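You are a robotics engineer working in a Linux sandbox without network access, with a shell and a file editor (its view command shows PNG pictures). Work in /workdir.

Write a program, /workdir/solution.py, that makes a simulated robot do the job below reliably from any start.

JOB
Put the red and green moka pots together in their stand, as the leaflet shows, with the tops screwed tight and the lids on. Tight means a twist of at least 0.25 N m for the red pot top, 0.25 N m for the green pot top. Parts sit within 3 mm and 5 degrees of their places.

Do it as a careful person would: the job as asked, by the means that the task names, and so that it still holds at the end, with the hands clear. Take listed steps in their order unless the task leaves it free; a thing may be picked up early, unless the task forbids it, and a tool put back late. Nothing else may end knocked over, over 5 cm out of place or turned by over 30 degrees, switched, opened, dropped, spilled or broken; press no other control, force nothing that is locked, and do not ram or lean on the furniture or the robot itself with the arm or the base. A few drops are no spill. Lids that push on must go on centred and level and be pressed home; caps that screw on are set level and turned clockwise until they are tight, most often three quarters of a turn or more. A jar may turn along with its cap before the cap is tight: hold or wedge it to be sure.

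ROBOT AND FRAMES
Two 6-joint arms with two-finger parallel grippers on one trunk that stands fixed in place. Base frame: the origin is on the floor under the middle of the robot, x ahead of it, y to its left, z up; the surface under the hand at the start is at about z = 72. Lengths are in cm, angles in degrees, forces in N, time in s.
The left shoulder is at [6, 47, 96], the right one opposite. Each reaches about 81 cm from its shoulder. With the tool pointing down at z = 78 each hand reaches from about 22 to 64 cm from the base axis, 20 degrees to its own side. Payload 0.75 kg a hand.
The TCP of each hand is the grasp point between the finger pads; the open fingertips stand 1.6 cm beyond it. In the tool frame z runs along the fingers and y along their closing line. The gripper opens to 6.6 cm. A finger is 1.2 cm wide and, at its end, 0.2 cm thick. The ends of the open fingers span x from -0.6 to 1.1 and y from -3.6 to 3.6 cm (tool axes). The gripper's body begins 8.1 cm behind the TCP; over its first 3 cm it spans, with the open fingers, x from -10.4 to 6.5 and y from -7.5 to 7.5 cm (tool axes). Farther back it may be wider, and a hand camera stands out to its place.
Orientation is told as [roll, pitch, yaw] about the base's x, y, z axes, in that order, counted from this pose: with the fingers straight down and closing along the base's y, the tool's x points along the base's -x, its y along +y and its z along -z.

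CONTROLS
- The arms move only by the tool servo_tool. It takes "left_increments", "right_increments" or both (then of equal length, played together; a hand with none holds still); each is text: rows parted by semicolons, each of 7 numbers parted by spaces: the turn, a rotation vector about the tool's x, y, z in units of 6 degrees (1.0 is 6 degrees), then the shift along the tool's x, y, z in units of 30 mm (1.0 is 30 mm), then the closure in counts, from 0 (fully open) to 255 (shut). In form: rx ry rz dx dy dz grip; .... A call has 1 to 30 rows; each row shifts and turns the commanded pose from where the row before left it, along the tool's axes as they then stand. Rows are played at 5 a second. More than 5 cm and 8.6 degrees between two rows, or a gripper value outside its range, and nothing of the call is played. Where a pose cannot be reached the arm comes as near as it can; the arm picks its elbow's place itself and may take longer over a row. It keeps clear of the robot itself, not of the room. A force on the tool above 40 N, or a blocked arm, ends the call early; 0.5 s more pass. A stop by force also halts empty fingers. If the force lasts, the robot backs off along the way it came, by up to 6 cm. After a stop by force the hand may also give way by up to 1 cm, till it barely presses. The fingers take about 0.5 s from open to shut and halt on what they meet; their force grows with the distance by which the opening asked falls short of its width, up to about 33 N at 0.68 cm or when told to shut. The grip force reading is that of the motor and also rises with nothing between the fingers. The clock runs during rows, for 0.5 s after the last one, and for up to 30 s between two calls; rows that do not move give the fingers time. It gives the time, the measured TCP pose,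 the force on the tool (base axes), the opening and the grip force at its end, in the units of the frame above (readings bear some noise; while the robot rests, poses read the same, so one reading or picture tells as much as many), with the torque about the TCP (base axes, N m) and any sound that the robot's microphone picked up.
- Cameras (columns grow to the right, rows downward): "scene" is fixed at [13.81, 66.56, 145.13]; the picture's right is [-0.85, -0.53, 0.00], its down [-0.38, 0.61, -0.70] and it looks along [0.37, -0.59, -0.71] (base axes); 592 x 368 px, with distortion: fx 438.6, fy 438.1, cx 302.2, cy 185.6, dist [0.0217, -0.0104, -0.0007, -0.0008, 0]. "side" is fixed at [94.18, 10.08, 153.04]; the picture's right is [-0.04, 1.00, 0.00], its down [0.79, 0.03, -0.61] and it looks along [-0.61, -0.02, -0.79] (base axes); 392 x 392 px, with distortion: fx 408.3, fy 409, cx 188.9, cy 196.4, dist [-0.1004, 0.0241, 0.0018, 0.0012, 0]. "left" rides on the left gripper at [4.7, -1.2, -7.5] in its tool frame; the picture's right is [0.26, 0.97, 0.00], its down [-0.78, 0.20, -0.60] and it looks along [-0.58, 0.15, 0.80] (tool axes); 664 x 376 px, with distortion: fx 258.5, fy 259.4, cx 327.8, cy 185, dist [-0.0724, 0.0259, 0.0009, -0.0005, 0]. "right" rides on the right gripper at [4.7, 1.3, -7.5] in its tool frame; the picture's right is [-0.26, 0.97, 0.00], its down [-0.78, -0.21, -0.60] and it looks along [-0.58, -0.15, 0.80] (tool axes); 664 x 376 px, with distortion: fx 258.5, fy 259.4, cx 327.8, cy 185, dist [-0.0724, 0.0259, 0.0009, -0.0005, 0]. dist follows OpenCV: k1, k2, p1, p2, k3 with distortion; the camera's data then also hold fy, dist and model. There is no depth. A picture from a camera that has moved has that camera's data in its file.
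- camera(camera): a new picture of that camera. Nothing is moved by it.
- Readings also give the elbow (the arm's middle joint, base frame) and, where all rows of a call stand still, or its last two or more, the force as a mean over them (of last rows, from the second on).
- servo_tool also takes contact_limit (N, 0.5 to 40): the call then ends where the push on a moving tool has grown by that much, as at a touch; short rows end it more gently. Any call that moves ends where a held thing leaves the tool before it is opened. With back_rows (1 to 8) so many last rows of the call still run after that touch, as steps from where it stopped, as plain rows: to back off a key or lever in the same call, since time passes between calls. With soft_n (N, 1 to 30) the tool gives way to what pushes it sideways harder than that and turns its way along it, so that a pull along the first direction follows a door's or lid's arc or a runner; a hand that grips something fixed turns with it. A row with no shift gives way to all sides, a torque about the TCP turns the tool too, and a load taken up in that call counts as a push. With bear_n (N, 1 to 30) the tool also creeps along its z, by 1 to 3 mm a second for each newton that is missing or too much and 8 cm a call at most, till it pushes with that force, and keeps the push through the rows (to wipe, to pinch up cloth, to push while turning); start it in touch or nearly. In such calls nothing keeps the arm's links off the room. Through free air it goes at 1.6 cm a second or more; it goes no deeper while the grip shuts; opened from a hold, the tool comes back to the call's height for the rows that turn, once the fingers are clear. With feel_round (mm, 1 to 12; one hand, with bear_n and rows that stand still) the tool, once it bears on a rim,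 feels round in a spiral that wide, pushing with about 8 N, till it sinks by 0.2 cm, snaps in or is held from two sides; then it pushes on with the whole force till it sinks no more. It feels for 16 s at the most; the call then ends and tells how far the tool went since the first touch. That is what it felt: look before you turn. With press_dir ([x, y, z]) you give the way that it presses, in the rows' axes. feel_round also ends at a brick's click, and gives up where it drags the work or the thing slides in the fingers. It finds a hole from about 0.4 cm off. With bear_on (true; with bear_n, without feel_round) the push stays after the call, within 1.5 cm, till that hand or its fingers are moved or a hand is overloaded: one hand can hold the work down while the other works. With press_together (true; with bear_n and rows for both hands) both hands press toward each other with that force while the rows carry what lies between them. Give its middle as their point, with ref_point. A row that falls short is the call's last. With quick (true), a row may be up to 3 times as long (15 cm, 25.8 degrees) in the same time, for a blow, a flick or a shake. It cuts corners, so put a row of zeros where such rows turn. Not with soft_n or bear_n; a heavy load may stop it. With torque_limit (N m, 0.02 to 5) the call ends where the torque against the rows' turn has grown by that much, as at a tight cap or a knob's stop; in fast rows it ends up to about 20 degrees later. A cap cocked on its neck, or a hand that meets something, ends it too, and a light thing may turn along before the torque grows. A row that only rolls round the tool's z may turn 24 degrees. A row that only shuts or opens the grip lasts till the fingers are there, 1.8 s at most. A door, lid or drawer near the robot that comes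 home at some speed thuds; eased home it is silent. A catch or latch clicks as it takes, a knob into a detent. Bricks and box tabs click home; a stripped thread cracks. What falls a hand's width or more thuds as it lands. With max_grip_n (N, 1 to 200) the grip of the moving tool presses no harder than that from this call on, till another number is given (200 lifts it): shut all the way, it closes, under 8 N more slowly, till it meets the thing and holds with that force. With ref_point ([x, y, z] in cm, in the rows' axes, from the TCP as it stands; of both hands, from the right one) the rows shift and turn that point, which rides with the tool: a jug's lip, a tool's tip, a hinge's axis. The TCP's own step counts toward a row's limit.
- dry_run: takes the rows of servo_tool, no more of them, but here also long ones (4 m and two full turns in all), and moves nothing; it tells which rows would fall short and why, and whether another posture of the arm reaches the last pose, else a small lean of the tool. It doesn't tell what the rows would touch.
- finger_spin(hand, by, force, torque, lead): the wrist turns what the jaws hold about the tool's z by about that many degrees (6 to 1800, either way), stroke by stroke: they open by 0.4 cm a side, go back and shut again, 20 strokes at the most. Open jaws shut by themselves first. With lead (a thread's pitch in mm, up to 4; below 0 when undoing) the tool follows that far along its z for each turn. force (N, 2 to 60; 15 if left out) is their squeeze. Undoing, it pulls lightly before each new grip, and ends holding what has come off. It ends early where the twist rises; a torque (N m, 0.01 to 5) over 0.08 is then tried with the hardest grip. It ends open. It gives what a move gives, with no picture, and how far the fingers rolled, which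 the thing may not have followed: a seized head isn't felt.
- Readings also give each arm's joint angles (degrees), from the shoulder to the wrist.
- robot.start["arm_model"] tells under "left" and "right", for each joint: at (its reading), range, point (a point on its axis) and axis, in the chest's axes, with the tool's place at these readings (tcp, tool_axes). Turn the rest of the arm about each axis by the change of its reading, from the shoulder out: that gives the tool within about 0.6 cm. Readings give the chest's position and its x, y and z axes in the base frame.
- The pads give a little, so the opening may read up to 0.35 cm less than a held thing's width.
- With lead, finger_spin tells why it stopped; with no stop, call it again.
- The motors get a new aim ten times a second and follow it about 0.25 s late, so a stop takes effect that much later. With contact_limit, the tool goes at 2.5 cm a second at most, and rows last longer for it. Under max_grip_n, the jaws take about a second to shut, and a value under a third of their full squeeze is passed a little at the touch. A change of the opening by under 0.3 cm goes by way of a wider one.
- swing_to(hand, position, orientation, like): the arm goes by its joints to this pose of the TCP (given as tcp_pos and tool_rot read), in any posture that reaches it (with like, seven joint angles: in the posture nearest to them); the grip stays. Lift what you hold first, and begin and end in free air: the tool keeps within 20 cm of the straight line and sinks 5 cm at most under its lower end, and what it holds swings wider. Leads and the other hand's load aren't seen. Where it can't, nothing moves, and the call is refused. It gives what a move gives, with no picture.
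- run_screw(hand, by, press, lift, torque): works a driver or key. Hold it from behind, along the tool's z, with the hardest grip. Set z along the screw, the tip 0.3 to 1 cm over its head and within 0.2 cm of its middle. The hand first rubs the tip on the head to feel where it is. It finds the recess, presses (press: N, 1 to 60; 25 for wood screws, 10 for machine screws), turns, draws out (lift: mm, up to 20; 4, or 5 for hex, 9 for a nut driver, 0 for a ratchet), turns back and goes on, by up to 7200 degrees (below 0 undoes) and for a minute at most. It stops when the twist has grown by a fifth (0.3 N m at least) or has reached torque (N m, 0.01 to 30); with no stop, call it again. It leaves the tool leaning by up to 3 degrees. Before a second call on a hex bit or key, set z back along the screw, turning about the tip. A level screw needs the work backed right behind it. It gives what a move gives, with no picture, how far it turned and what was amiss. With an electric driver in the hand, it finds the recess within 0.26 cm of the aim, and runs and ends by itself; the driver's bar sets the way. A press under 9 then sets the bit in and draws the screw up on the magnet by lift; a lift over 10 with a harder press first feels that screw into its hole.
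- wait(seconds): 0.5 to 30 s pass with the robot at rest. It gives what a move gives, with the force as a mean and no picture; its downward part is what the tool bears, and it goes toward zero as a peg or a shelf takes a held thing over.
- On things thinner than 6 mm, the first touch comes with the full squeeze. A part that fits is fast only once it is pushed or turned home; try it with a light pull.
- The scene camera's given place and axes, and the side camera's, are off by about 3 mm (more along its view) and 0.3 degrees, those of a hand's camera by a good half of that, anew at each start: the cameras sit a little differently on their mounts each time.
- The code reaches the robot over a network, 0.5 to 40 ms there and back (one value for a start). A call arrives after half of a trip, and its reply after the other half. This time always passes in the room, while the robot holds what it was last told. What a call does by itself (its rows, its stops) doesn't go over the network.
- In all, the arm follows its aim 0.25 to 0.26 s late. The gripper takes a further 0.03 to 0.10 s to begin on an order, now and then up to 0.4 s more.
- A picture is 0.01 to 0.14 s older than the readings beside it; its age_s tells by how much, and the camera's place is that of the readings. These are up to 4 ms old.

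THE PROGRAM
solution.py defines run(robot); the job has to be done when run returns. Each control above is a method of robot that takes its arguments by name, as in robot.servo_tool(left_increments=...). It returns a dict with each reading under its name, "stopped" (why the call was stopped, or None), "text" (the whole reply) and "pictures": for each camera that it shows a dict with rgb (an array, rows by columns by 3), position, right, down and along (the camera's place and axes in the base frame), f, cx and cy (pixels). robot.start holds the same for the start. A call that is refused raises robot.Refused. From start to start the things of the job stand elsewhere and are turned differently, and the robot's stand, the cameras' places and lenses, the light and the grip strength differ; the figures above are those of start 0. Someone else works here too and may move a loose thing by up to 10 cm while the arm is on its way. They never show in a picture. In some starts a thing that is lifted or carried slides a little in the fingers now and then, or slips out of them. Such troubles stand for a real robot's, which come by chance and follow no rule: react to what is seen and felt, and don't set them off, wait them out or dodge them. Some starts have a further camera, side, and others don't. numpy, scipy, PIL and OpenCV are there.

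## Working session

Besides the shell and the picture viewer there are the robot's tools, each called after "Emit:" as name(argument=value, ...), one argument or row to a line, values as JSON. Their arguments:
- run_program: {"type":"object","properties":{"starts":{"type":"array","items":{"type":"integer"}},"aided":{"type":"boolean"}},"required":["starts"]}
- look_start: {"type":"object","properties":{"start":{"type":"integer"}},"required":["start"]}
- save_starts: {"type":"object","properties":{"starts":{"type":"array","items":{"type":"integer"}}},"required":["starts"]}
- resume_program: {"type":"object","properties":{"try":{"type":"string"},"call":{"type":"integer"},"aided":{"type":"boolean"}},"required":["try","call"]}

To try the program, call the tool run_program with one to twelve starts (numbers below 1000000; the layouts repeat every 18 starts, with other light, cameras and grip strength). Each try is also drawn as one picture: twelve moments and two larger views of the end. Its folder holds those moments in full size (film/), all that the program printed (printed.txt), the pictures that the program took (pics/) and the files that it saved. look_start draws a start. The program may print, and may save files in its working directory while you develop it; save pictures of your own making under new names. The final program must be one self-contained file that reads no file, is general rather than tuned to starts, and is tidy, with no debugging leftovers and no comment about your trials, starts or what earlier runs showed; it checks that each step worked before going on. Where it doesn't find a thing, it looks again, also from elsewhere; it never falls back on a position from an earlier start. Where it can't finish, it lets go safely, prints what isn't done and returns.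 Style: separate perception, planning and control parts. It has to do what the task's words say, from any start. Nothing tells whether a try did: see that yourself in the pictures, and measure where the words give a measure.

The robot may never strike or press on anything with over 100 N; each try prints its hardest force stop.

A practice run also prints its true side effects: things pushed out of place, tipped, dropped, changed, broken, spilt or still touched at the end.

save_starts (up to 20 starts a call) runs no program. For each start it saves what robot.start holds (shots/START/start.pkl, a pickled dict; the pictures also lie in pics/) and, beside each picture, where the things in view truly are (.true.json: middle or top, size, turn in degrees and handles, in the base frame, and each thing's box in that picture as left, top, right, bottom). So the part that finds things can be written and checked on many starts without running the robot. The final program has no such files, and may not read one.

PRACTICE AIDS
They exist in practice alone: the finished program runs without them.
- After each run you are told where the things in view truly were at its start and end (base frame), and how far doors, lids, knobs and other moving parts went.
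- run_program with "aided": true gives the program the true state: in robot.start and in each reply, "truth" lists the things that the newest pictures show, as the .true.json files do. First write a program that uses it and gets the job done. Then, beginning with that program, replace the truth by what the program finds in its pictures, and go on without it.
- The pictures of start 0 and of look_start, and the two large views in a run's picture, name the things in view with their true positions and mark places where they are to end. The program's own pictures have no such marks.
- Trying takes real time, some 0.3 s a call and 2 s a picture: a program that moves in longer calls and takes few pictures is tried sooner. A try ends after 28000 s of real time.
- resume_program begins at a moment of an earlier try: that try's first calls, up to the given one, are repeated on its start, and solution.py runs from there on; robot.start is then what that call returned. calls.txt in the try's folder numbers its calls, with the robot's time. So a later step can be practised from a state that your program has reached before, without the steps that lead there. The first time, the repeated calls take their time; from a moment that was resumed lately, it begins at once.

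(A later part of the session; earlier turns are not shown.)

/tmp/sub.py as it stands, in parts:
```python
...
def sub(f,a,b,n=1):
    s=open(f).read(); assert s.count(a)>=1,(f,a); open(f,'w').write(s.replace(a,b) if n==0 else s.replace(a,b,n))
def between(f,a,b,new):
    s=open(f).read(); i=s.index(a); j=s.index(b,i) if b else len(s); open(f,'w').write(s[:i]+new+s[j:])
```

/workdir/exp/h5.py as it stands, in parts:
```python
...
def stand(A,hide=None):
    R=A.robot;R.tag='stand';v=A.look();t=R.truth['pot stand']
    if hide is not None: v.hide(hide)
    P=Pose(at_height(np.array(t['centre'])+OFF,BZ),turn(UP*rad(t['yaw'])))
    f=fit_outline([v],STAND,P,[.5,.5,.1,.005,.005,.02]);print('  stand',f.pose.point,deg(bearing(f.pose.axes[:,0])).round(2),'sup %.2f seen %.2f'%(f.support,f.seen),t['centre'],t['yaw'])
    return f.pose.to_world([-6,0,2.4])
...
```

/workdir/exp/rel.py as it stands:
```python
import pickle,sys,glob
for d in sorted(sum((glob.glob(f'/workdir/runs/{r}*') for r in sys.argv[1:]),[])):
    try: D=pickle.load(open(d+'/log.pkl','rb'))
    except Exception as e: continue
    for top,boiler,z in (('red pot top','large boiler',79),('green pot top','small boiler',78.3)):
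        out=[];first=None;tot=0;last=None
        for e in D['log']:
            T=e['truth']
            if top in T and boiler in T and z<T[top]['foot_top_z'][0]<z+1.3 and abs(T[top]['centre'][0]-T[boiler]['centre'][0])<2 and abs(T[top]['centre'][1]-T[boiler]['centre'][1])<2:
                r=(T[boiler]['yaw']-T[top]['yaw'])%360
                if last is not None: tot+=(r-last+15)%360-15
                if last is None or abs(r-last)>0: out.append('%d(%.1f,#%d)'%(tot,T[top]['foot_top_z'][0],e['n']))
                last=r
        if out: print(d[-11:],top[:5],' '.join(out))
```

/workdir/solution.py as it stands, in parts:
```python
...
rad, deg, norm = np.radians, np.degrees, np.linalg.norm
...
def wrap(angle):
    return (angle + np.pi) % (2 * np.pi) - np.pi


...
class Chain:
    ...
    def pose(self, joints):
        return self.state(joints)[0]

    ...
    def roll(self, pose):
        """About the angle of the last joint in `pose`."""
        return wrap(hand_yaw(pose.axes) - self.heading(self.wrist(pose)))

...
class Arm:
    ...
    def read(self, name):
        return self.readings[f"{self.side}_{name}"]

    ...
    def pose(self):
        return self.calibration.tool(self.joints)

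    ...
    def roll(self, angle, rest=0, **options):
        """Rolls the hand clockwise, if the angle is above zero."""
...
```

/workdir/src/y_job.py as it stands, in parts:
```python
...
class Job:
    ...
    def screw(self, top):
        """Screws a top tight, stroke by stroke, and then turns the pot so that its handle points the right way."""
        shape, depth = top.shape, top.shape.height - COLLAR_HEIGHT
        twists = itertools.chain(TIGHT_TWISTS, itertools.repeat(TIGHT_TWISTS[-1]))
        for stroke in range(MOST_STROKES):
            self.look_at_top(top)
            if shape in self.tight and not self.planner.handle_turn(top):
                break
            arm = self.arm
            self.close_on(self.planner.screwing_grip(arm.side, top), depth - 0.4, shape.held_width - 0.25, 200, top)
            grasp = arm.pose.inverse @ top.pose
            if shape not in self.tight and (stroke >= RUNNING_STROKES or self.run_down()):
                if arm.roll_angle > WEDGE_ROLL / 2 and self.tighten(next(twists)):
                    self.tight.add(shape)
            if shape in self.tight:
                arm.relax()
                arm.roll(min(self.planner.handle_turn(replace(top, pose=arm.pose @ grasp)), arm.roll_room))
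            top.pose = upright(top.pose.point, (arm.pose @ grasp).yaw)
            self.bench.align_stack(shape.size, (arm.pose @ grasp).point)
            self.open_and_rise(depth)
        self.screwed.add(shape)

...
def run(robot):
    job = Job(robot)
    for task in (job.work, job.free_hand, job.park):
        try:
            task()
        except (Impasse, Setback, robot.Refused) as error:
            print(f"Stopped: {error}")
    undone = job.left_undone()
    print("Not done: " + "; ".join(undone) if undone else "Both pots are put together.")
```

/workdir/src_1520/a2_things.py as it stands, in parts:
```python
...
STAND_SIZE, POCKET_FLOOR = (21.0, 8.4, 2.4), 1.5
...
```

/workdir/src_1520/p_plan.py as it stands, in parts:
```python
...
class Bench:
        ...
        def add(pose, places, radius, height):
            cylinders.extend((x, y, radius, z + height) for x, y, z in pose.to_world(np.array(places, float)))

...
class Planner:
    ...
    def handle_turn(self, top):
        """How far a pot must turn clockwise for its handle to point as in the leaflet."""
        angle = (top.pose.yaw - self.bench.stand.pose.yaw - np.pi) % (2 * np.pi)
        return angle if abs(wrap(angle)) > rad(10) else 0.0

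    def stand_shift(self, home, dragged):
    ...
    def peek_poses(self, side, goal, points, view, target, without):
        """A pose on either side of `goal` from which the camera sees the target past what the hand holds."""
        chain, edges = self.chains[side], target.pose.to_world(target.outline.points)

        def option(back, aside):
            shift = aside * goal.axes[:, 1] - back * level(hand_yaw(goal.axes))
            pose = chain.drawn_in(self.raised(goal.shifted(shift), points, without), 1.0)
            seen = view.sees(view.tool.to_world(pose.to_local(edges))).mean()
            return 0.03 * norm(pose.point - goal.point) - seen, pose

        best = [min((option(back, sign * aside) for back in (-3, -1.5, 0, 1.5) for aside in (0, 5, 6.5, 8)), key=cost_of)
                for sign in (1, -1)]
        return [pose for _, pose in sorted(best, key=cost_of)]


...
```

```bash
cd /workdir; python3 - <<'E'
import sys;sys.path.insert(0,'exp')
from sub import *
sub('src/p_plan.py','''        """How far a pot must turn clockwise for its handle to point as in the leaflet."""
        angle = (top.pose.yaw - self.bench.stand.pose.yaw - np.pi) % (2 * np.pi)
        return angle if abs(wrap(angle)) > rad(10) else 0.0
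''','''        """How far a pot must turn clockwise for its handle to point as in the leaflet; below 0 if it is just past."""
        return (top.pose.yaw - self.bench.stand.pose.yaw - rad(170)) % (2 * np.pi) - rad(10)
''')
f='src/y_job.py'
sub(f,'if shape in self.tight and not self.planner.handle_turn(top):','if shape in self.tight and self.planner.handle_turn(top) < rad(5):')
sub(f,'''                arm.roll(min(self.planner.handle_turn(replace(top, pose=arm.pose @ grasp)), arm.roll_room))
''','''                for _ in range(2):  # the wrist trails its command
                    arm.roll(min(self.planner.handle_turn(replace(top, pose=arm.pose @ grasp)), arm.roll_room))
''')
E
./build.sh final; awk 'length>120{print FILENAME":"FNR": "$0}' src/*.py; python3 - <<'E'
import ast,re,collections
s=open('/workdir/solution.py').read();t=ast.parse(s)
names=collections.Counter()
for n in ast.walk(t):
    if isinstance(n,ast.Name) and isinstance(n.ctx,ast.Load): names[n.id]+=1
    if isinstance(n,ast.Attribute) and isinstance(n.ctx,ast.Load): names[n.attr]+=1
for n in ast.walk(t):
    if isinstance(n,(ast.FunctionDef,ast.ClassDef)) and not names[n.name] and not n.name.startswith('__'): print('unused',n.name)
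    if isinstance(n,ast.Name) and isinstance(n.ctx,ast.Store) and not names[n.id] and n.id!='_': print('unused var',n.id,n.lineno)
    if isinstance(n,ast.Attribute) and isinstance(n.ctx,ast.Store) and not names[n.attr]: print('unused attr',n.attr)
    if isinstance(n,ast.FunctionDef):
        loads={m.id for m in ast.walk(n) if isinstance(m,ast.Name) and isinstance(m.ctx,ast.Load)}
        for m in ast.walk(n):
            if isinstance(m,ast.Name) and isinstance(m.ctx,ast.Store) and m.id not in loads and m.id!='_': print('unused local',n.name,m.id)
        for a in n.args.args:
            if a.arg not in loads and a.arg!='self': print('unused arg',n.name,a.arg)
E
wc solution.py
```

```text
src/c_calib.py:154:                 block[:, count + 2 + 3 * i:][:, :3] = np.c_[slope[:, :2], np.cross(points - thing.pose.point, slope)[:, 2]]
src/p_plan.py:187:             add(self.stand.pose, [(x, y, 0) for x in np.linspace(-9.3, 9.3, 11) for y in (-3, 0, 3)], 1.45, STAND_SIZE[2])
src/p_plan.py:464:         best = [min((option(back, sign * aside) for back in (-3, -1.5, 0, 1.5) for aside in (0, 5, 6.5, 8)), key=cost_of)
unused run
unused arg shown eye
  2339  13581 117346 solution.py
```

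```bash
cd /workdir; python3 - <<'E'
import sys;sys.path.insert(0,'exp')
from sub import *
sub('src/c_calib.py','''                block[:, count + 2 + 3 * i:][:, :3] = np.c_[slope[:, :2], np.cross(points - thing.pose.point, slope)[:, 2]]
''','''                by_yaw = np.cross(points - thing.pose.point, slope)[:, 2]
                block[:, count + 2 + 3 * i:][:, :3] = np.c_[slope[:, :2], by_yaw]
''')
f='src/p_plan.py'
sub(f,'''            add(self.stand.pose, [(x, y, 0) for x in np.linspace(-9.3, 9.3, 11) for y in (-3, 0, 3)], 1.45, STAND_SIZE[2])
''','''            places = [(x, y, 0) for x in np.linspace(-9.3, 9.3, 11) for y in (-3, 0, 3)]
            add(self.stand.pose, places, 1.45, STAND_SIZE[2])
''')
between(f,'        best = [min((option(back','        return [pose for _, pose','''        shifts = list(itertools.product((-3, -1.5, 0, 1.5), (0, 5, 6.5, 8)))
        best = [min((option(back, sign * aside) for back, aside in shifts), key=cost_of) for sign in (1, -1)]
''')
sub('src/y_job.py','except (Impasse, Setback, robot.Refused) as error:','except (Impasse, Setback, robot.Refused, ValueError, cv2.error) as error:')
E
rm -f runs/03[45]*/log.pkl.bak; ./build.sh core exp/j1.py exp/go.py
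```

```text
(no output)
```

Emit:
run_program(
  starts=[141,151,152,153,154,155,156,157,158,159,160,161],
  aided=true,
)

```text
start 141: the program ran to its end; ended at 1094 s after 1081 calls; force stops 0; side effects: none; picture: runs/038_start141/film.png
truly, at the start (base frame, cm): pot stand middle [40.5, 17.0, 74.4], turned -90.0 degrees; large boiler middle [29.0, 30.7, 76.3], turned -90.0 degrees; large filled funnel middle [49.1, 20.6, 75.9], turned 68.0 degrees; large gasket middle [28.0, 14.0, 73.6], turned 29.0 degrees; large filter plate middle [51.5, 31.0, 74.5], turned -90.0 degrees; red pot lid middle [26.1, 42.7, 74.7], turned -2.0 degrees; small boiler middle [29.0, 3.3, 75.9], turned -90.0 degrees; small filled funnel middle [35.5, 2.7, 75.5], turned -87.0 degrees; small gasket middle [29.0, 21.5, 73.6], turned -90.0 degrees; small filter plate middle [51.5, 3.0, 74.5], turned -90.0 degrees; green pot lid middle [27.9, -5.7, 74.7], turned -104.0 degrees; red pot top middle [42.9, 36.3, 76.9], turned 86.0 degrees; green pot top middle [46.6, -5.6, 76.4], turned 24.0 degrees; moka parts board middle [40.0, 17.0, 73.4], turned -90.0 degrees; walnut divider middle [32.7, -22.5, 73.0], turned -90.0 degrees; yellow bar cloth middle [30.4, 55.4, 74.1]
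truly, at the end (base frame, cm): pot stand middle [40.4, 17.6, 74.4], turned -91.0 degrees; large boiler middle [40.6, 23.5, 77.8], turned -101.0 degrees; large filled funnel middle [40.6, 23.5, 78.3], turned 54.0 degrees; large gasket middle [40.6, 23.5, 81.0], turned 32.0 degrees; large filter plate middle [40.5, 23.5, 81.8], turned -122.0 degrees; red pot lid middle [40.6, 23.4, 87.9], turned -24.0 degrees; small boiler middle [40.5, 11.5, 77.4], turned -96.0 degrees; small filled funnel middle [40.5, 11.6, 77.9], turned -77.0 degrees; small gasket middle [40.5, 11.6, 80.2], turned -106.0 degrees; small filter plate middle [40.5, 11.5, 81.0], turned -100.0 degrees; green pot lid middle [40.4, 11.5, 86.1], turned -83.0 degrees; red pot top middle [40.5, 25.1, 83.3], turned -89.0 degrees; green pot top middle [40.4, 13.1, 82.0], turned -88.0 degrees; yellow bar cloth middle [30.4, 55.4, 74.1]; red napkin middle [46.1, 54.2, 73.6]; walnut divider middle [32.7, -22.5, 73.0], turned -90.0 degrees
Both pots are put together.
calls 1081 pics 88 t 1094.2 real 806

start 151: the program ran to its end; ended at 1178 s after 1117 calls; force stops 1, the hardest at 40 N; side effects: none; picture: runs/038_start151/film.png
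truly, at the start (base frame, cm): pot stand middle [44.9, 7.1, 74.4], turned -90.0 degrees; large boiler middle [34.4, 17.2, 76.3], turned 174.0 degrees; large filled funnel middle [53.9, 8.4, 75.9], turned 114.0 degrees; large gasket middle [33.0, 7.9, 73.6], turned 109.0 degrees; large filter plate middle [55.9, 21.1, 74.5], turned -90.0 degrees; red pot lid middle [38.4, 28.6, 74.7], turned 139.0 degrees; small boiler middle [41.4, -9.2, 75.9], turned -177.0 degrees; small filled funnel middle [47.3, 21.7, 75.5], turned 16.0 degrees; small gasket middle [46.7, 30.7, 73.6], turned -179.0 degrees; small filter plate middle [55.9, -6.9, 74.5], turned -90.0 degrees; green pot lid middle [30.9, -12.4, 74.7], turned -108.0 degrees; red pot top middle [56.1, 30.0, 76.9], turned 108.0 degrees; green pot top middle [56.4, -15.4, 76.4], turned -71.0 degrees; moka parts board middle [44.4, 7.1, 73.4], turned -90.0 degrees; yellow bar cloth middle [35.3, 45.5, 74.1]; walnut divider middle [37.7, -32.5, 73.0], turned -90.0 degrees
truly, at the end (base frame, cm): pot stand middle [43.0, 9.6, 74.4], turned -92.0 degrees; large boiler middle [43.3, 15.7, 77.8], turned 158.0 degrees; large filled funnel middle [43.3, 15.6, 78.3], turned 98.0 degrees; large gasket middle [43.3, 15.6, 81.0], turned 76.0 degrees; large filter plate middle [43.3, 15.7, 81.8], turned -91.0 degrees; red pot lid middle [43.2, 15.7, 87.9], turned 128.0 degrees; small boiler middle [42.8, 3.7, 77.4], turned 66.0 degrees; small filled funnel middle [42.8, 3.7, 77.9], turned 175.0 degrees; small gasket middle [42.9, 3.7, 80.2], turned 12.0 degrees; small filter plate middle [42.9, 3.7, 81.0], turned 130.0 degrees; green pot lid middle [42.8, 3.8, 86.1], turned -66.0 degrees; red pot top middle [43.3, 17.3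, 83.3], turned -90.0 degrees; green pot top middle [42.8, 5.3, 81.9], turned -89.0 degrees; yellow bar cloth middle [35.3, 45.5, 74.1]; walnut divider middle [37.7, -32.5, 73.0], turned -90.0 degrees; red napkin middle [51.1, 44.3, 73.6]
Setback: the small lid isn't where it was
Both pots are put together.
calls 1117 pics 93 t 1178.0 real 815

start 152: the program ran to its end; ended at 1285 s after 1298 calls; force stops 0; side effects: none; picture: runs/038_start152/film.png
truly, at the start (base frame, cm): pot stand middle [46.1, 8.0, 74.4], turned -90.0 degrees; large boiler middle [36.1, 19.8, 76.3], turned -71.0 degrees; large filled funnel middle [57.2, 3.0, 75.9], turned -90.0 degrees; large gasket middle [34.7, 3.4, 73.6], turned -90.0 degrees; large filter plate middle [57.1, 22.0, 74.5], turned -90.0 degrees; red pot lid middle [34.9, 28.4, 74.7], turned 3.0 degrees; small boiler middle [31.1, -3.2, 75.9], turned -177.0 degrees; small filled funnel middle [55.1, 10.3, 75.5], turned 139.0 degrees; small gasket middle [36.6, -13.8, 73.6], turned 104.0 degrees; small filter plate middle [57.2, -6.0, 74.5], turned -90.0 degrees; green pot lid middle [58.7, -13.1, 74.7], turned -25.0 degrees; red pot top middle [45.2, 30.9, 76.9], turned 37.0 degrees; green pot top middle [47.3, -13.0, 76.4], turned -180.0 degrees; walnut divider middle [37.7, -32.5, 73.0], turned -90.0 degrees; moka parts board middle [45.6, 8.0, 73.4], turned -90.0 degrees; walnut divider middle [55.0, -32.5, 73.0], turned -90.0 degrees
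truly, at the end (base frame, cm): pot stand middle [44.2, 10.7, 74.4], turned -91.0 degrees; large boiler middle [44.4, 16.7, 77.8], turned 88.0 degrees; large filled funnel middle [44.5, 16.7, 78.3], turned 66.0 degrees; large gasket middle [44.4, 16.7, 81.0], turned 50.0 degrees; large filter plate middle [44.4, 16.7, 81.8], turned 48.0 degrees; red pot lid middle [44.4, 16.7, 87.9], turned -3.0 degrees; small boiler middle [44.1, 4.8, 77.4], turned -12.0 degrees; small filled funnel middle [44.2, 4.9, 78.0], turned -82.0 degrees; small gasket middle [44.2, 4.9, 80.2], turned -82.0 degrees; small filter plate middle [44.1, 4.8, 81.0], turned 54.0 degrees; green pot lid middle [44.2, 4.8, 86.1], turned -4.0 degrees; red pot top middle [44.3, 18.3, 83.3], turned -88.0 degrees; green pot top middle [44.1, 6.4, 82.0], turned -88.0 degrees; yellow bar cloth middle [35.4, 45.4, 74.1]; walnut divider middle [37.7, -32.5, 73.0], turned -90.0 degrees; red napkin middle [51.1, 44.2, 73.6]
Setback: the large gasket didn't go in
Setback: the small top didn't go in
Both pots are put together.
calls 1298 pics 98 t 1285.2 real 917

start 153: the program ran to its end; ended at 1223 s after 1273 calls; force stops 0; side effects: none; picture: runs/038_start153/film.png
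truly, at the start (base frame, cm): pot stand middle [45.5, 12.0, 74.4], turned -90.0 degrees; large boiler middle [35.1, 25.0, 76.3], turned -173.0 degrees; large filled funnel middle [57.9, 12.2, 75.9], turned -94.0 degrees; large gasket middle [34.0, 7.5, 73.6], turned -90.0 degrees; large filter plate middle [56.5, 26.0, 74.5], turned -90.0 degrees; red pot lid middle [45.3, 32.0, 74.7], turned -35.0 degrees; small boiler middle [31.8, -2.2, 75.9], turned 20.0 degrees; small filled funnel middle [54.8, -11.6, 75.5], turned -174.0 degrees; small gasket middle [34.0, 16.5, 73.6], turned -90.0 degrees; small filter plate middle [56.5, -2.0, 74.5], turned -90.0 degrees; green pot lid middle [32.1, -10.6, 74.7], turned 180.0 degrees; red pot top middle [58.5, 35.6, 76.9], turned 87.0 degrees; green pot top middle [46.6, -9.0, 76.4], turned -180.0 degrees; walnut divider middle [37.7, -27.5, 73.0], turned -90.0 degrees; moka parts board middle [45.0, 12.0, 73.4], turned -90.0 degrees; walnut divider middle [55.0, -27.5, 73.0], turned -90.0 degrees
truly, at the end (base frame, cm): pot stand middle [42.7, 10.3, 74.4], turned -90.0 degrees; large boiler middle [42.8, 16.4, 77.8], turned -31.0 degrees; large filled funnel middle [42.8, 16.4, 78.3], turned 43.0 degrees; large gasket middle [42.8, 16.4, 81.0], turned 23.0 degrees; large filter plate middle [42.7, 16.4, 81.8], turned 32.0 degrees; red pot lid middle [42.8, 16.4, 87.9], turned -51.0 degrees; small boiler middle [42.7, 4.4, 77.4], turned -71.0 degrees; small filled funnel middle [42.8, 4.4, 77.9], turned 129.0 degrees; small gasket middle [42.8, 4.4, 80.2], turned 130.0 degrees; small filter plate middle [42.8, 4.4, 81.0], turned 157.0 degrees; green pot lid middle [42.7, 4.4, 86.1], turned -164.0 degrees; red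 pot top middle [42.8, 17.9, 83.3], turned -90.0 degrees; green pot top middle [42.6, 6.0, 82.0], turned -87.0 degrees; yellow bar cloth middle [35.4, 50.4, 74.1]; red napkin middle [51.1, 49.2, 73.6]; walnut divider middle [37.7, -27.5, 73.0], turned -90.0 degrees
Setback: the large gasket didn't go in
Setback: the small gasket didn't go in
Setback: the small gasket didn't go in
Setback: the large top slipped in the fingers
Both pots are put together.
calls 1273 pics 101 t 1222.9 real 855

start 154: the program ran to its end; ended at 1129 s after 1106 calls; force stops 0; side effects: none; picture: runs/038_start154/film.png
truly, at the start (base frame, cm): pot stand middle [41.5, 10.8, 74.4], turned -87.0 degrees; large boiler middle [30.5, 27.7, 76.3], turned -86.0 degrees; large filled funnel middle [53.8, 9.6, 75.9], turned 49.0 degrees; large gasket middle [31.4, 7.4, 73.6], turned -157.0 degrees; large filter plate middle [51.5, 26.0, 74.5], turned -90.0 degrees; red pot lid middle [31.0, 37.9, 74.7], turned -152.0 degrees; small boiler middle [29.0, -1.7, 75.9], turned -90.0 degrees; small filled funnel middle [52.4, 32.5, 75.5], turned -85.0 degrees; small gasket middle [27.0, 16.5, 73.6], turned -165.0 degrees; small filter plate middle [51.5, -2.0, 74.5], turned -90.0 degrees; green pot lid middle [26.4, -12.0, 74.7], turned 67.0 degrees; red pot top middle [41.6, 33.0, 76.9], turned 180.0 degrees; green pot top middle [41.6, -9.0, 76.4], turned 180.0 degrees; moka parts board middle [40.0, 12.0, 73.4], turned -90.0 degrees; walnut divider middle [32.7, -27.5, 73.0], turned -90.0 degrees; walnut divider middle [50.0, -27.5, 73.0], turned -90.0 degrees
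truly, at the end (base frame, cm): pot stand middle [41.5, 10.8, 74.4], turned -89.0 degrees; large boiler middle [41.5, 16.8, 77.8], turned -109.0 degrees; large filled funnel middle [41.5, 16.9, 78.3], turned 25.0 degrees; large gasket middle [41.5, 16.9, 81.0], turned 164.0 degrees; large filter plate middle [41.5, 16.9, 81.8], turned -132.0 degrees; red pot lid middle [41.5, 16.8, 87.9], turned -172.0 degrees; small boiler middle [41.7, 4.8, 77.4], turned 116.0 degrees; small filled funnel middle [41.7, 4.8, 77.9], turned 65.0 degrees; small gasket middle [41.7, 4.8, 80.2], turned 17.0 degrees; green pot lid middle [41.7, 4.8, 86.1], turned 89.0 degrees; red pot top middle [41.5, 18.4, 83.3], turned -89.0 degrees; green pot top middle [41.7, 6.4, 82.0], turned -89.0 degrees; yellow bar cloth middle [30.4, 50.4, 74.1]; red napkin middle [46.1, 49.2, 73.6]; walnut divider middle [32.7, -27.5, 73.0], turned -90.0 degrees; walnut divider middle [50.0, -27.5, 73.0], turned -90.0 degrees
Both pots are put together.
calls 1106 pics 89 t 1128.7 real 823

start 155: the program ran to its end; ended at 1209 s after 1221 calls; force stops 0; side effects: none; picture: runs/038_start155/film.png
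truly, at the start (base frame, cm): pot stand middle [45.5, 17.0, 74.4], turned -90.0 degrees; large boiler middle [34.0, 30.7, 76.3], turned -90.0 degrees; large filled funnel middle [56.5, 12.0, 75.9], turned -90.0 degrees; large gasket middle [34.0, 12.5, 73.6], turned -90.0 degrees; large filter plate middle [56.5, 31.0, 74.5], turned -90.0 degrees; red pot lid middle [33.9, 42.9, 74.7], turned -44.0 degrees; small boiler middle [36.6, 4.9, 75.9], turned 8.0 degrees; small filled funnel middle [59.7, 20.2, 75.5], turned 51.0 degrees; small gasket middle [34.9, 20.6, 73.6], turned -72.0 degrees; small filter plate middle [56.5, 3.0, 74.5], turned -90.0 degrees; green pot lid middle [36.9, -4.3, 74.7], turned 160.0 degrees; red pot top middle [53.5, 40.6, 76.9], turned -87.0 degrees; green pot top middle [46.6, -4.0, 76.4], turned -180.0 degrees; moka parts board middle [45.0, 17.0, 73.4], turned -90.0 degrees; walnut divider middle [37.7, -22.5, 73.0], turned -90.0 degrees
truly, at the end (base frame, cm): pot stand middle [45.6, 16.9, 74.4], turned -92.0 degrees; large boiler middle [45.8, 22.8, 77.8], turned 63.0 degrees; large filled funnel middle [45.8, 22.7, 78.3], turned 62.0 degrees; large gasket middle [45.8, 22.8, 81.0], turned 77.0 degrees; large filter plate middle [45.8, 22.8, 81.8], turned 41.0 degrees; red pot lid middle [45.9, 22.8, 87.9], turned -67.0 degrees; small boiler middle [45.5, 10.9, 77.4], turned 177.0 degrees; small filled funnel middle [45.5, 10.9, 77.9], turned -141.0 degrees; small gasket middle [45.5, 10.9, 80.2], turned 77.0 degrees; small filter plate middle [45.5, 10.8, 81.0], turned 78.0 degrees; green pot lid middle [45.6, 10.9, 86.1], turned 176.0 degrees; red pot top middle [45.9, 24.3, 83.3], turned -94.0 degrees; green pot top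 middle [45.5, 12.5, 82.0], turned -89.0 degrees; yellow bar cloth middle [35.4, 55.4, 74.1]; red napkin middle [51.1, 54.2, 73.6]; walnut divider middle [37.7, -22.5, 73.0], turned -90.0 degrees
Setback: the small gasket didn't go in
Setback: the small gasket didn't go in
Both pots are put together.
calls 1221 pics 96 t 1208.8 real 940

start 156: the program ran to its end; ended at 1197 s after 1131 calls; force stops 1, the hardest at 40 N; side effects: none; picture: runs/038_start156/film.png
truly, at the start (base frame, cm): pot stand middle [43.9, 7.2, 74.4], turned -90.0 degrees; large boiler middle [32.4, 20.9, 76.3], turned -90.0 degrees; large filled funnel middle [57.2, 14.0, 75.9], turned 171.0 degrees; large gasket middle [40.8, -10.1, 73.6], turned -40.0 degrees; large filter plate middle [54.9, 21.2, 74.5], turned -90.0 degrees; red pot lid middle [36.0, 31.0, 74.7], turned 109.0 degrees; small boiler middle [29.3, -2.8, 75.9], turned 117.0 degrees; small filled funnel middle [56.6, 28.3, 75.5], turned 125.0 degrees; small gasket middle [32.4, 11.7, 73.6], turned -90.0 degrees; small filter plate middle [54.9, -6.8, 74.5], turned -90.0 degrees; green pot lid middle [31.8, -14.6, 74.7], turned 30.0 degrees; red pot top middle [46.4, 26.0, 76.9], turned 74.0 degrees; green pot top middle [51.3, -14.7, 76.4], turned 145.0 degrees; moka parts board middle [43.4, 7.2, 73.4], turned -90.0 degrees; yellow bar cloth middle [35.3, 45.5, 74.1]; walnut divider middle [37.7, -32.5, 73.0], turned -90.0 degrees
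truly, at the end (base frame, cm): pot stand middle [40.3, 8.0, 74.4], turned -90.0 degrees; large boiler middle [40.3, 14.0, 77.8], turned -91.0 degrees; large filled funnel middle [40.2, 13.9, 78.3], turned 155.0 degrees; large gasket middle [40.2, 13.9, 81.0], turned 64.0 degrees; large filter plate middle [40.2, 14.0, 81.8], turned -114.0 degrees; red pot lid middle [40.3, 13.9, 87.9], turned 93.0 degrees; small boiler middle [40.3, 2.1, 77.4], turned 43.0 degrees; small filled funnel middle [40.3, 2.1, 77.9], turned -2.0 degrees; small gasket middle [40.3, 2.1, 80.2], turned 122.0 degrees; small filter plate middle [40.3, 2.1, 81.0], turned -173.0 degrees; green pot lid middle [40.3, 2.1, 86.1], turned 34.0 degrees; red pot top middle [40.2, 15.6, 83.3], turned -86.0 degrees; green pot top middle [40.3, 3.7, 82.0], turned -88.0 degrees; yellow bar cloth middle [35.3, 45.5, 74.1]; walnut divider middle [37.7, -32.5, 73.0], turned -90.0 degrees; red napkin middle [51.1, 44.3, 73.6]
Setback: the small gasket didn't go in
Both pots are put together.
calls 1131 pics 92 t 1197.5 real 841

start 157: the program ran to its end; ended at 1123 s after 1129 calls; force stops 1, the hardest at 40 N; side effects: none; picture: runs/038_start157/film.png
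truly, at the start (base frame, cm): pot stand middle [40.8, 12.3, 74.4], turned -91.0 degrees; large boiler middle [29.4, 26.1, 76.3], turned -91.0 degrees; large filled funnel middle [54.1, 9.6, 75.9], turned -165.0 degrees; large gasket middle [29.2, 7.9, 73.6], turned -91.0 degrees; large filter plate middle [51.9, 26.2, 74.5], turned -91.0 degrees; red pot lid middle [29.5, 35.4, 74.7], turned -91.0 degrees; small boiler middle [29.1, -1.3, 75.9], turned -91.0 degrees; small filled funnel middle [49.7, -11.1, 75.5], turned 79.0 degrees; small gasket middle [29.3, 16.9, 73.6], turned -91.0 degrees; small filter plate middle [51.6, -1.8, 74.5], turned -91.0 degrees; green pot lid middle [29.0, -10.6, 74.7], turned -91.0 degrees; red pot top middle [38.7, 36.0, 76.9], turned 107.0 degrees; green pot top middle [41.0, -6.0, 76.4], turned 149.0 degrees; moka parts board middle [40.3, 12.3, 73.4], turned -91.0 degrees; walnut divider middle [32.7, -27.5, 73.0], turned -90.0 degrees; walnut divider middle [50.0, -27.5, 73.0], turned -90.0 degrees
truly, at the end (base frame, cm): pot stand middle [40.5, 12.4, 74.4], turned -93.0 degrees; large boiler middle [40.9, 18.5, 77.8], turned -99.0 degrees; large filled funnel middle [41.0, 18.5, 78.3], turned 178.0 degrees; large filter plate middle [40.9, 18.5, 81.8], turned -125.0 degrees; red pot lid middle [40.9, 18.5, 87.9], turned -104.0 degrees; small boiler middle [40.2, 6.5, 77.4], turned -85.0 degrees; small filled funnel middle [40.1, 6.5, 77.9], turned 70.0 degrees; small gasket middle [40.2, 6.5, 80.2], turned -122.0 degrees; small filter plate middle [40.2, 6.5, 81.0], turned -102.0 degrees; green pot lid middle [40.1, 6.5, 86.1], turned -72.0 degrees; red pot top middle [40.9, 20.1, 83.3], turned -90.0 degrees; green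 pot top middle [40.1, 8.1, 82.0], turned -89.0 degrees; yellow bar cloth middle [30.4, 50.4, 74.1]; red napkin middle [46.1, 49.2, 73.6]; walnut divider middle [32.7, -27.5, 73.0], turned -90.0 degrees; walnut divider middle [50.0, -27.5, 73.0], turned -90.0 degrees
Both pots are put together.
calls 1129 pics 86 t 1122.9 real 805

start 158: the program ran to its end; ended at 1192 s after 1191 calls; force stops 0; side effects: none; picture: runs/038_start158/film.png
truly, at the start (base frame, cm): pot stand middle [47.6, 11.9, 74.4], turned 86.0 degrees; large boiler middle [34.0, 30.7, 76.3], turned -90.0 degrees; large filled funnel middle [57.7, 38.7, 75.9], turned -178.0 degrees; large gasket middle [34.0, 12.5, 73.6], turned -90.0 degrees; large filter plate middle [56.5, 31.0, 74.5], turned -90.0 degrees; red pot lid middle [34.8, 40.7, 74.7], turned 116.0 degrees; small boiler middle [36.1, 2.2, 75.9], turned -13.0 degrees; small filled funnel middle [43.2, 26.7, 75.5], turned 115.0 degrees; small gasket middle [31.7, 23.2, 73.6], turned -118.0 degrees; small filter plate middle [56.5, 3.0, 74.5], turned -90.0 degrees; green pot lid middle [34.0, -6.0, 74.7], turned -90.0 degrees; red pot top middle [47.5, 40.0, 76.9], turned 54.0 degrees; green pot top middle [51.9, -5.4, 76.4], turned -18.0 degrees; walnut divider middle [37.7, -22.5, 73.0], turned -90.0 degrees; moka parts board middle [45.0, 17.0, 73.4], turned -90.0 degrees; walnut divider middle [55.0, -22.5, 73.0], turned -90.0 degrees
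truly, at the end (base frame, cm): pot stand middle [46.1, 13.0, 74.4], turned 86.0 degrees; large boiler middle [45.7, 7.1, 77.8], turned -135.0 degrees; large filled funnel middle [45.6, 7.1, 78.3], turned 112.0 degrees; large gasket middle [45.6, 7.1, 81.0], turned -118.0 degrees; large filter plate middle [45.6, 7.2, 81.8], turned -155.0 degrees; red pot lid middle [45.8, 7.1, 87.9], turned 104.0 degrees; small boiler middle [46.6, 19.0, 77.4], turned -179.0 degrees; small filled funnel middle [46.6, 18.9, 77.9], turned -91.0 degrees; small gasket middle [46.6, 18.9, 80.2], turned 44.0 degrees; small filter plate middle [46.7, 18.9, 81.0], turned 70.0 degrees; green pot lid middle [46.6, 19.0, 86.1], turned -64.0 degrees; red pot top middle [45.5, 5.5, 83.3], turned 84.0 degrees; green pot top middle [46.6, 17.4, 82.0], turned 88.0 degrees; yellow bar cloth middle [35.4, 55.4, 74.1]; red napkin middle [51.1, 54.2, 73.6]; walnut divider middle [37.7, -22.5, 73.0], turned -90.0 degrees
Both pots are put together.
calls 1191 pics 90 t 1191.7 real 868

start 159: the program ran to its end; ended at 1149 s after 1150 calls; force stops 0; side effects: none; picture: runs/038_start159/film.png
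truly, at the start (base frame, cm): pot stand middle [40.5, 17.0, 74.4], turned -90.0 degrees; large boiler middle [29.0, 30.7, 76.3], turned -90.0 degrees; large filled funnel middle [49.1, 20.6, 75.9], turned 68.0 degrees; large gasket middle [28.0, 14.0, 73.6], turned 29.0 degrees; large filter plate middle [51.5, 31.0, 74.5], turned -90.0 degrees; red pot lid middle [26.1, 42.7, 74.7], turned -2.0 degrees; small boiler middle [29.0, 3.3, 75.9], turned -90.0 degrees; small filled funnel middle [35.5, 2.7, 75.5], turned -87.0 degrees; small gasket middle [29.0, 21.5, 73.6], turned -90.0 degrees; small filter plate middle [51.5, 3.0, 74.5], turned -90.0 degrees; green pot lid middle [27.9, -5.7, 74.7], turned -104.0 degrees; red pot top middle [42.9, 36.3, 76.9], turned 86.0 degrees; green pot top middle [46.7, -5.5, 76.4], turned 24.0 degrees; walnut divider middle [32.7, -22.5, 73.0], turned -90.0 degrees; walnut divider middle [50.0, -22.5, 73.0], turned -90.0 degrees; moka parts board middle [40.0, 17.0, 73.4], turned -90.0 degrees
truly, at the end (base frame, cm): pot stand middle [40.4, 16.9, 74.4], turned -91.0 degrees; large boiler middle [40.5, 23.0, 77.8], turned -101.0 degrees; large filled funnel middle [40.5, 23.0, 78.3], turned 53.0 degrees; large gasket middle [40.5, 22.9, 81.0], turned 31.0 degrees; large filter plate middle [40.5, 23.0, 81.8], turned -124.0 degrees; red pot lid middle [40.6, 22.9, 87.9], turned -25.0 degrees; small boiler middle [40.4, 11.0, 77.4], turned 2.0 degrees; small filled funnel middle [40.4, 10.9, 78.0], turned 22.0 degrees; small gasket middle [40.4, 10.9, 80.2], turned -7.0 degrees; small filter plate middle [40.5, 11.0, 81.0], turned -2.0 degrees; green pot lid middle [40.4, 10.9, 86.1], turned -83.0 degrees; red pot top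 middle [40.5, 24.5, 83.3], turned -90.0 degrees; green pot top middle [40.5, 12.5, 82.0], turned -93.0 degrees; yellow bar cloth middle [30.3, 55.5, 74.1]; red napkin middle [46.1, 54.3, 73.6]; walnut divider middle [32.7, -22.5, 73.0], turned -90.0 degrees
Setback: the small gasket didn't go in
Setback: the small gasket doesn't sit right
Setback: the small top isn't where it was
Both pots are put together.
calls 1150 pics 95 t 1148.5 real 841

start 160: the program ran to its end; ended at 1045 s after 1053 calls; force stops 0; side effects: none; picture: runs/038_start160/film.png
truly, at the start (base frame, cm): pot stand middle [40.2, 23.0, 74.4], turned -90.0 degrees; large boiler middle [28.6, 36.6, 76.3], turned -90.0 degrees; large filled funnel middle [53.8, 20.1, 75.9], turned 148.0 degrees; large gasket middle [29.8, 19.0, 73.6], turned -122.0 degrees; large filter plate middle [51.1, 37.0, 74.5], turned -90.0 degrees; red pot lid middle [28.4, 48.2, 74.7], turned 149.0 degrees; small boiler middle [30.2, 10.3, 75.9], turned -32.0 degrees; small filled funnel middle [54.1, 27.1, 75.5], turned -178.0 degrees; small gasket middle [28.6, 27.4, 73.6], turned -90.0 degrees; small filter plate middle [51.3, 9.0, 74.5], turned -90.0 degrees; green pot lid middle [29.8, -1.1, 74.7], turned -18.0 degrees; red pot top middle [41.5, 45.5, 76.9], turned 125.0 degrees; green pot top middle [42.7, 5.1, 76.4], turned 106.0 degrees; moka parts board middle [39.7, 23.0, 73.4], turned -90.0 degrees; walnut divider middle [32.7, -17.5, 73.0], turned -90.0 degrees; red napkin middle [46.1, 59.3, 73.6]
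truly, at the end (base frame, cm): pot stand middle [39.8, 23.0, 74.4], turned -88.0 degrees; large boiler middle [39.6, 29.1, 77.8], turned -109.0 degrees; large filled funnel middle [39.6, 29.1, 78.3], turned 139.0 degrees; large gasket middle [39.6, 29.1, 81.0], turned -131.0 degrees; large filter plate middle [39.6, 29.2, 81.8], turned -129.0 degrees; red pot lid middle [39.6, 29.0, 87.9], turned 117.0 degrees; small boiler middle [40.1, 17.1, 77.4], turned -24.0 degrees; small filled funnel middle [40.1, 17.1, 77.9], turned 155.0 degrees; small gasket middle [40.1, 17.1, 80.2], turned -106.0 degrees; small filter plate middle [40.1, 17.2, 81.0], turned -105.0 degrees; green pot lid middle [40.1, 17.0, 86.1], turned 4.0 degrees; red pot top middle [39.5, 30.7, 83.3], turned -86.0 degrees; green pot top middle [40.0, 18.7, 82.0], turned -88.0 degrees; yellow bar cloth middle [30.3, 60.5, 74.1]; red napkin middle [46.1, 59.3, 73.6]; moka parts board middle [39.7, 23.0, 73.4], turned -90.0 degrees
Setback: the small gasket didn't go in
Setback: the large top slipped in the fingers
Both pots are put together.
calls 1053 pics 92 t 1045.0 real 751

start 161: the program ran to its end; ended at 1113 s after 1060 calls; force stops 0; side effects: none; picture: runs/038_start161/film.png
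truly, at the start (base frame, cm): pot stand middle [44.9, 6.9, 74.4], turned -91.0 degrees; large boiler middle [33.5, 20.8, 76.3], turned -91.0 degrees; large filled funnel middle [53.4, -13.9, 75.9], turned 26.0 degrees; large gasket middle [32.3, -0.5, 73.6], turned 74.0 degrees; large filter plate middle [56.0, 20.8, 74.5], turned -91.0 degrees; red pot lid middle [33.7, 30.1, 74.7], turned -91.0 degrees; small boiler middle [30.3, -8.8, 75.9], turned -180.0 degrees; small filled funnel middle [55.6, 27.1, 75.5], turned 107.0 degrees; small gasket middle [32.9, 9.7, 73.6], turned -174.0 degrees; small filter plate middle [55.7, -7.2, 74.5], turned -91.0 degrees; green pot lid middle [30.4, -16.5, 74.7], turned -2.0 degrees; red pot top middle [44.6, 29.0, 76.9], turned 104.0 degrees; green pot top middle [43.9, -10.3, 76.4], turned 51.0 degrees; moka parts board middle [44.4, 6.9, 73.4], turned -91.0 degrees; walnut divider middle [37.7, -32.5, 73.0], turned -90.0 degrees; yellow bar cloth middle [35.4, 45.4, 74.1]
truly, at the end (base frame, cm): pot stand middle [42.0, 8.9, 74.4], turned -91.0 degrees; large boiler middle [42.2, 14.9, 77.8], turned -105.0 degrees; large filled funnel middle [42.2, 14.9, 78.3], turned 3.0 degrees; large gasket middle [42.2, 14.9, 81.0], turned 34.0 degrees; large filter plate middle [42.1, 14.9, 81.8], turned -124.0 degrees; red pot lid middle [42.2, 14.9, 87.9], turned -101.0 degrees; small boiler middle [41.8, 2.8, 77.4], turned -111.0 degrees; small filled funnel middle [41.8, 2.8, 77.9], turned 131.0 degrees; small gasket middle [41.8, 2.8, 80.2], turned -177.0 degrees; small filter plate middle [41.8, 2.8, 81.0], turned -31.0 degrees; green pot lid middle [41.8, 2.7, 86.1], turned 42.0 degrees; red pot top middle [42.2,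 16.5, 83.3], turned -89.0 degrees; green pot top middle [41.7, 4.4, 82.0], turned -88.0 degrees; yellow bar cloth middle [35.4, 45.4, 74.1]; walnut divider middle [37.7, -32.5, 73.0], turned -90.0 degrees; red napkin middle [51.1, 44.2, 73.6]
Setback: the small top isn't where it was
Both pots are put together.
calls 1060 pics 92 t 1112.8 real 790
```

```bash
cd /workdir && cat build.sh && python3 exp/rel.py 038 2>&1 | tail -40 && wc -l src/*.py
```

```text
#!/bin/bash
cd /workdir
CORE=$(ls src/*.py | sort -V | tr '\n' ' ')
case "$1" in
 core) cat $(cat src/ORDER) exp/dbg.py "${@:2}" > solution.py;;
 final) cat $(cat src/ORDER) > solution.py;;
esac
python3 -c "import ast;ast.parse(open('solution.py').read())"
38_start141 red p 0(80.0,#533) 327(79.8,#576) 541(79.6,#617) 574(79.6,#675) 573(79.6,#957) 574(79.6,#1035)
38_start141 green 0(79.2,#821) 322(79.0,#859) 536(78.8,#906) 571(78.8,#957)
38_start151 red p 0(80.0,#532) 329(79.8,#574) 540(79.6,#615) 574(79.6,#672) 573(79.6,#812)
38_start151 green 0(79.2,#765) 315(79.0,#812) 553(78.8,#853) 572(78.8,#897) 578(78.7,#954)
38_start152 red p 0(80.0,#586) 328(79.8,#629) 551(79.6,#670) 573(79.6,#728) 572(79.6,#878) 573(79.6,#1012)
38_start152 green 0(79.2,#907) 319(79.0,#961) 354(78.9,#1012) 418(78.9,#1065) 539(78.8,#1123) 540(78.8,#1171) 539(78.8,#1292)
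38_start153 red p 0(80.0,#768) 326(79.8,#811) 555(79.6,#853) 570(79.6,#910)
38_start153 green 0(79.2,#971) 283(79.0,#1012) 554(78.8,#1047) 570(78.8,#1099) 569(78.8,#1268)
38_start154 red p 0(80.0,#501) 329(79.8,#542) 552(79.6,#583) 571(79.6,#637) 570(79.6,#677) 571(79.6,#782) 570(79.6,#821)
38_start154 green 0(79.2,#782) 328(79.0,#821) 536(78.8,#868) 574(78.8,#934) 578(78.8,#984)
38_start155 red p 0(80.0,#618) 327(79.8,#663) 542(79.6,#705) 568(79.6,#764) 569(79.6,#803) 568(79.6,#992) 569(79.6,#1045) 568(79.6,#1097)
38_start155 green 0(79.2,#921) 324(79.0,#958) 538(78.8,#992) 573(78.8,#1045) 578(78.8,#1097) 577(78.7,#1216)
38_start156 red p 0(80.0,#587) 329(79.8,#629) 541(79.6,#669) 569(79.6,#725) 568(79.6,#1037) 569(79.6,#1080)
38_start156 green 0(79.2,#823) 281(79.0,#862) 554(78.8,#896) 572(78.8,#942) 577(78.8,#999)
38_start157 red p 0(80.0,#503) 326(79.8,#546) 544(79.6,#586) 572(79.6,#644) 571(79.6,#865)
38_start157 green 0(79.2,#744) 328(79.0,#790) 555(78.8,#822) 570(78.8,#865) 577(78.8,#922) 579(78.7,#974) 578(78.7,#1017)
38_start158 red p 0(80.0,#575) 322(79.8,#624) 549(79.6,#674) 573(79.6,#758) 572(79.6,#802)
38_start158 green 0(79.2,#920) 325(79.0,#961) 542(78.8,#999) 572(78.8,#1062)
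38_start159 red p 0(80.0,#597) 328(79.8,#648) 548(79.6,#691) 574(79.6,#748)
38_start159 green 0(79.2,#859) 227(79.0,#899) 426(78.9,#956) 539(78.8,#1012) 540(78.8,#1062)
38_start160 red p 0(80.0,#560) 326(79.8,#601) 538(79.6,#641) 571(79.6,#698) 570(79.6,#738)
38_start160 green 0(79.2,#792) 324(79.0,#829) 542(78.8,#862) 570(78.8,#916) 571(78.8,#954)
38_start161 red p 0(80.0,#536) 329(79.8,#579) 548(79.6,#619) 571(79.6,#674) 570(79.6,#932)
38_start161 green 0(79.2,#791) 310(79.0,#837) 557(78.8,#879) 575(78.8,#932)
    72 src/a2_things.py
   195 src/a_geometry.py
   219 src/b_view.py
   172 src/c_calib.py
   294 src/d_detect.py
   130 src/e_fallen.py
   503 src/p_plan.py
   246 src/x_arm.py
   510 src/y_job.py
  2341 total
```

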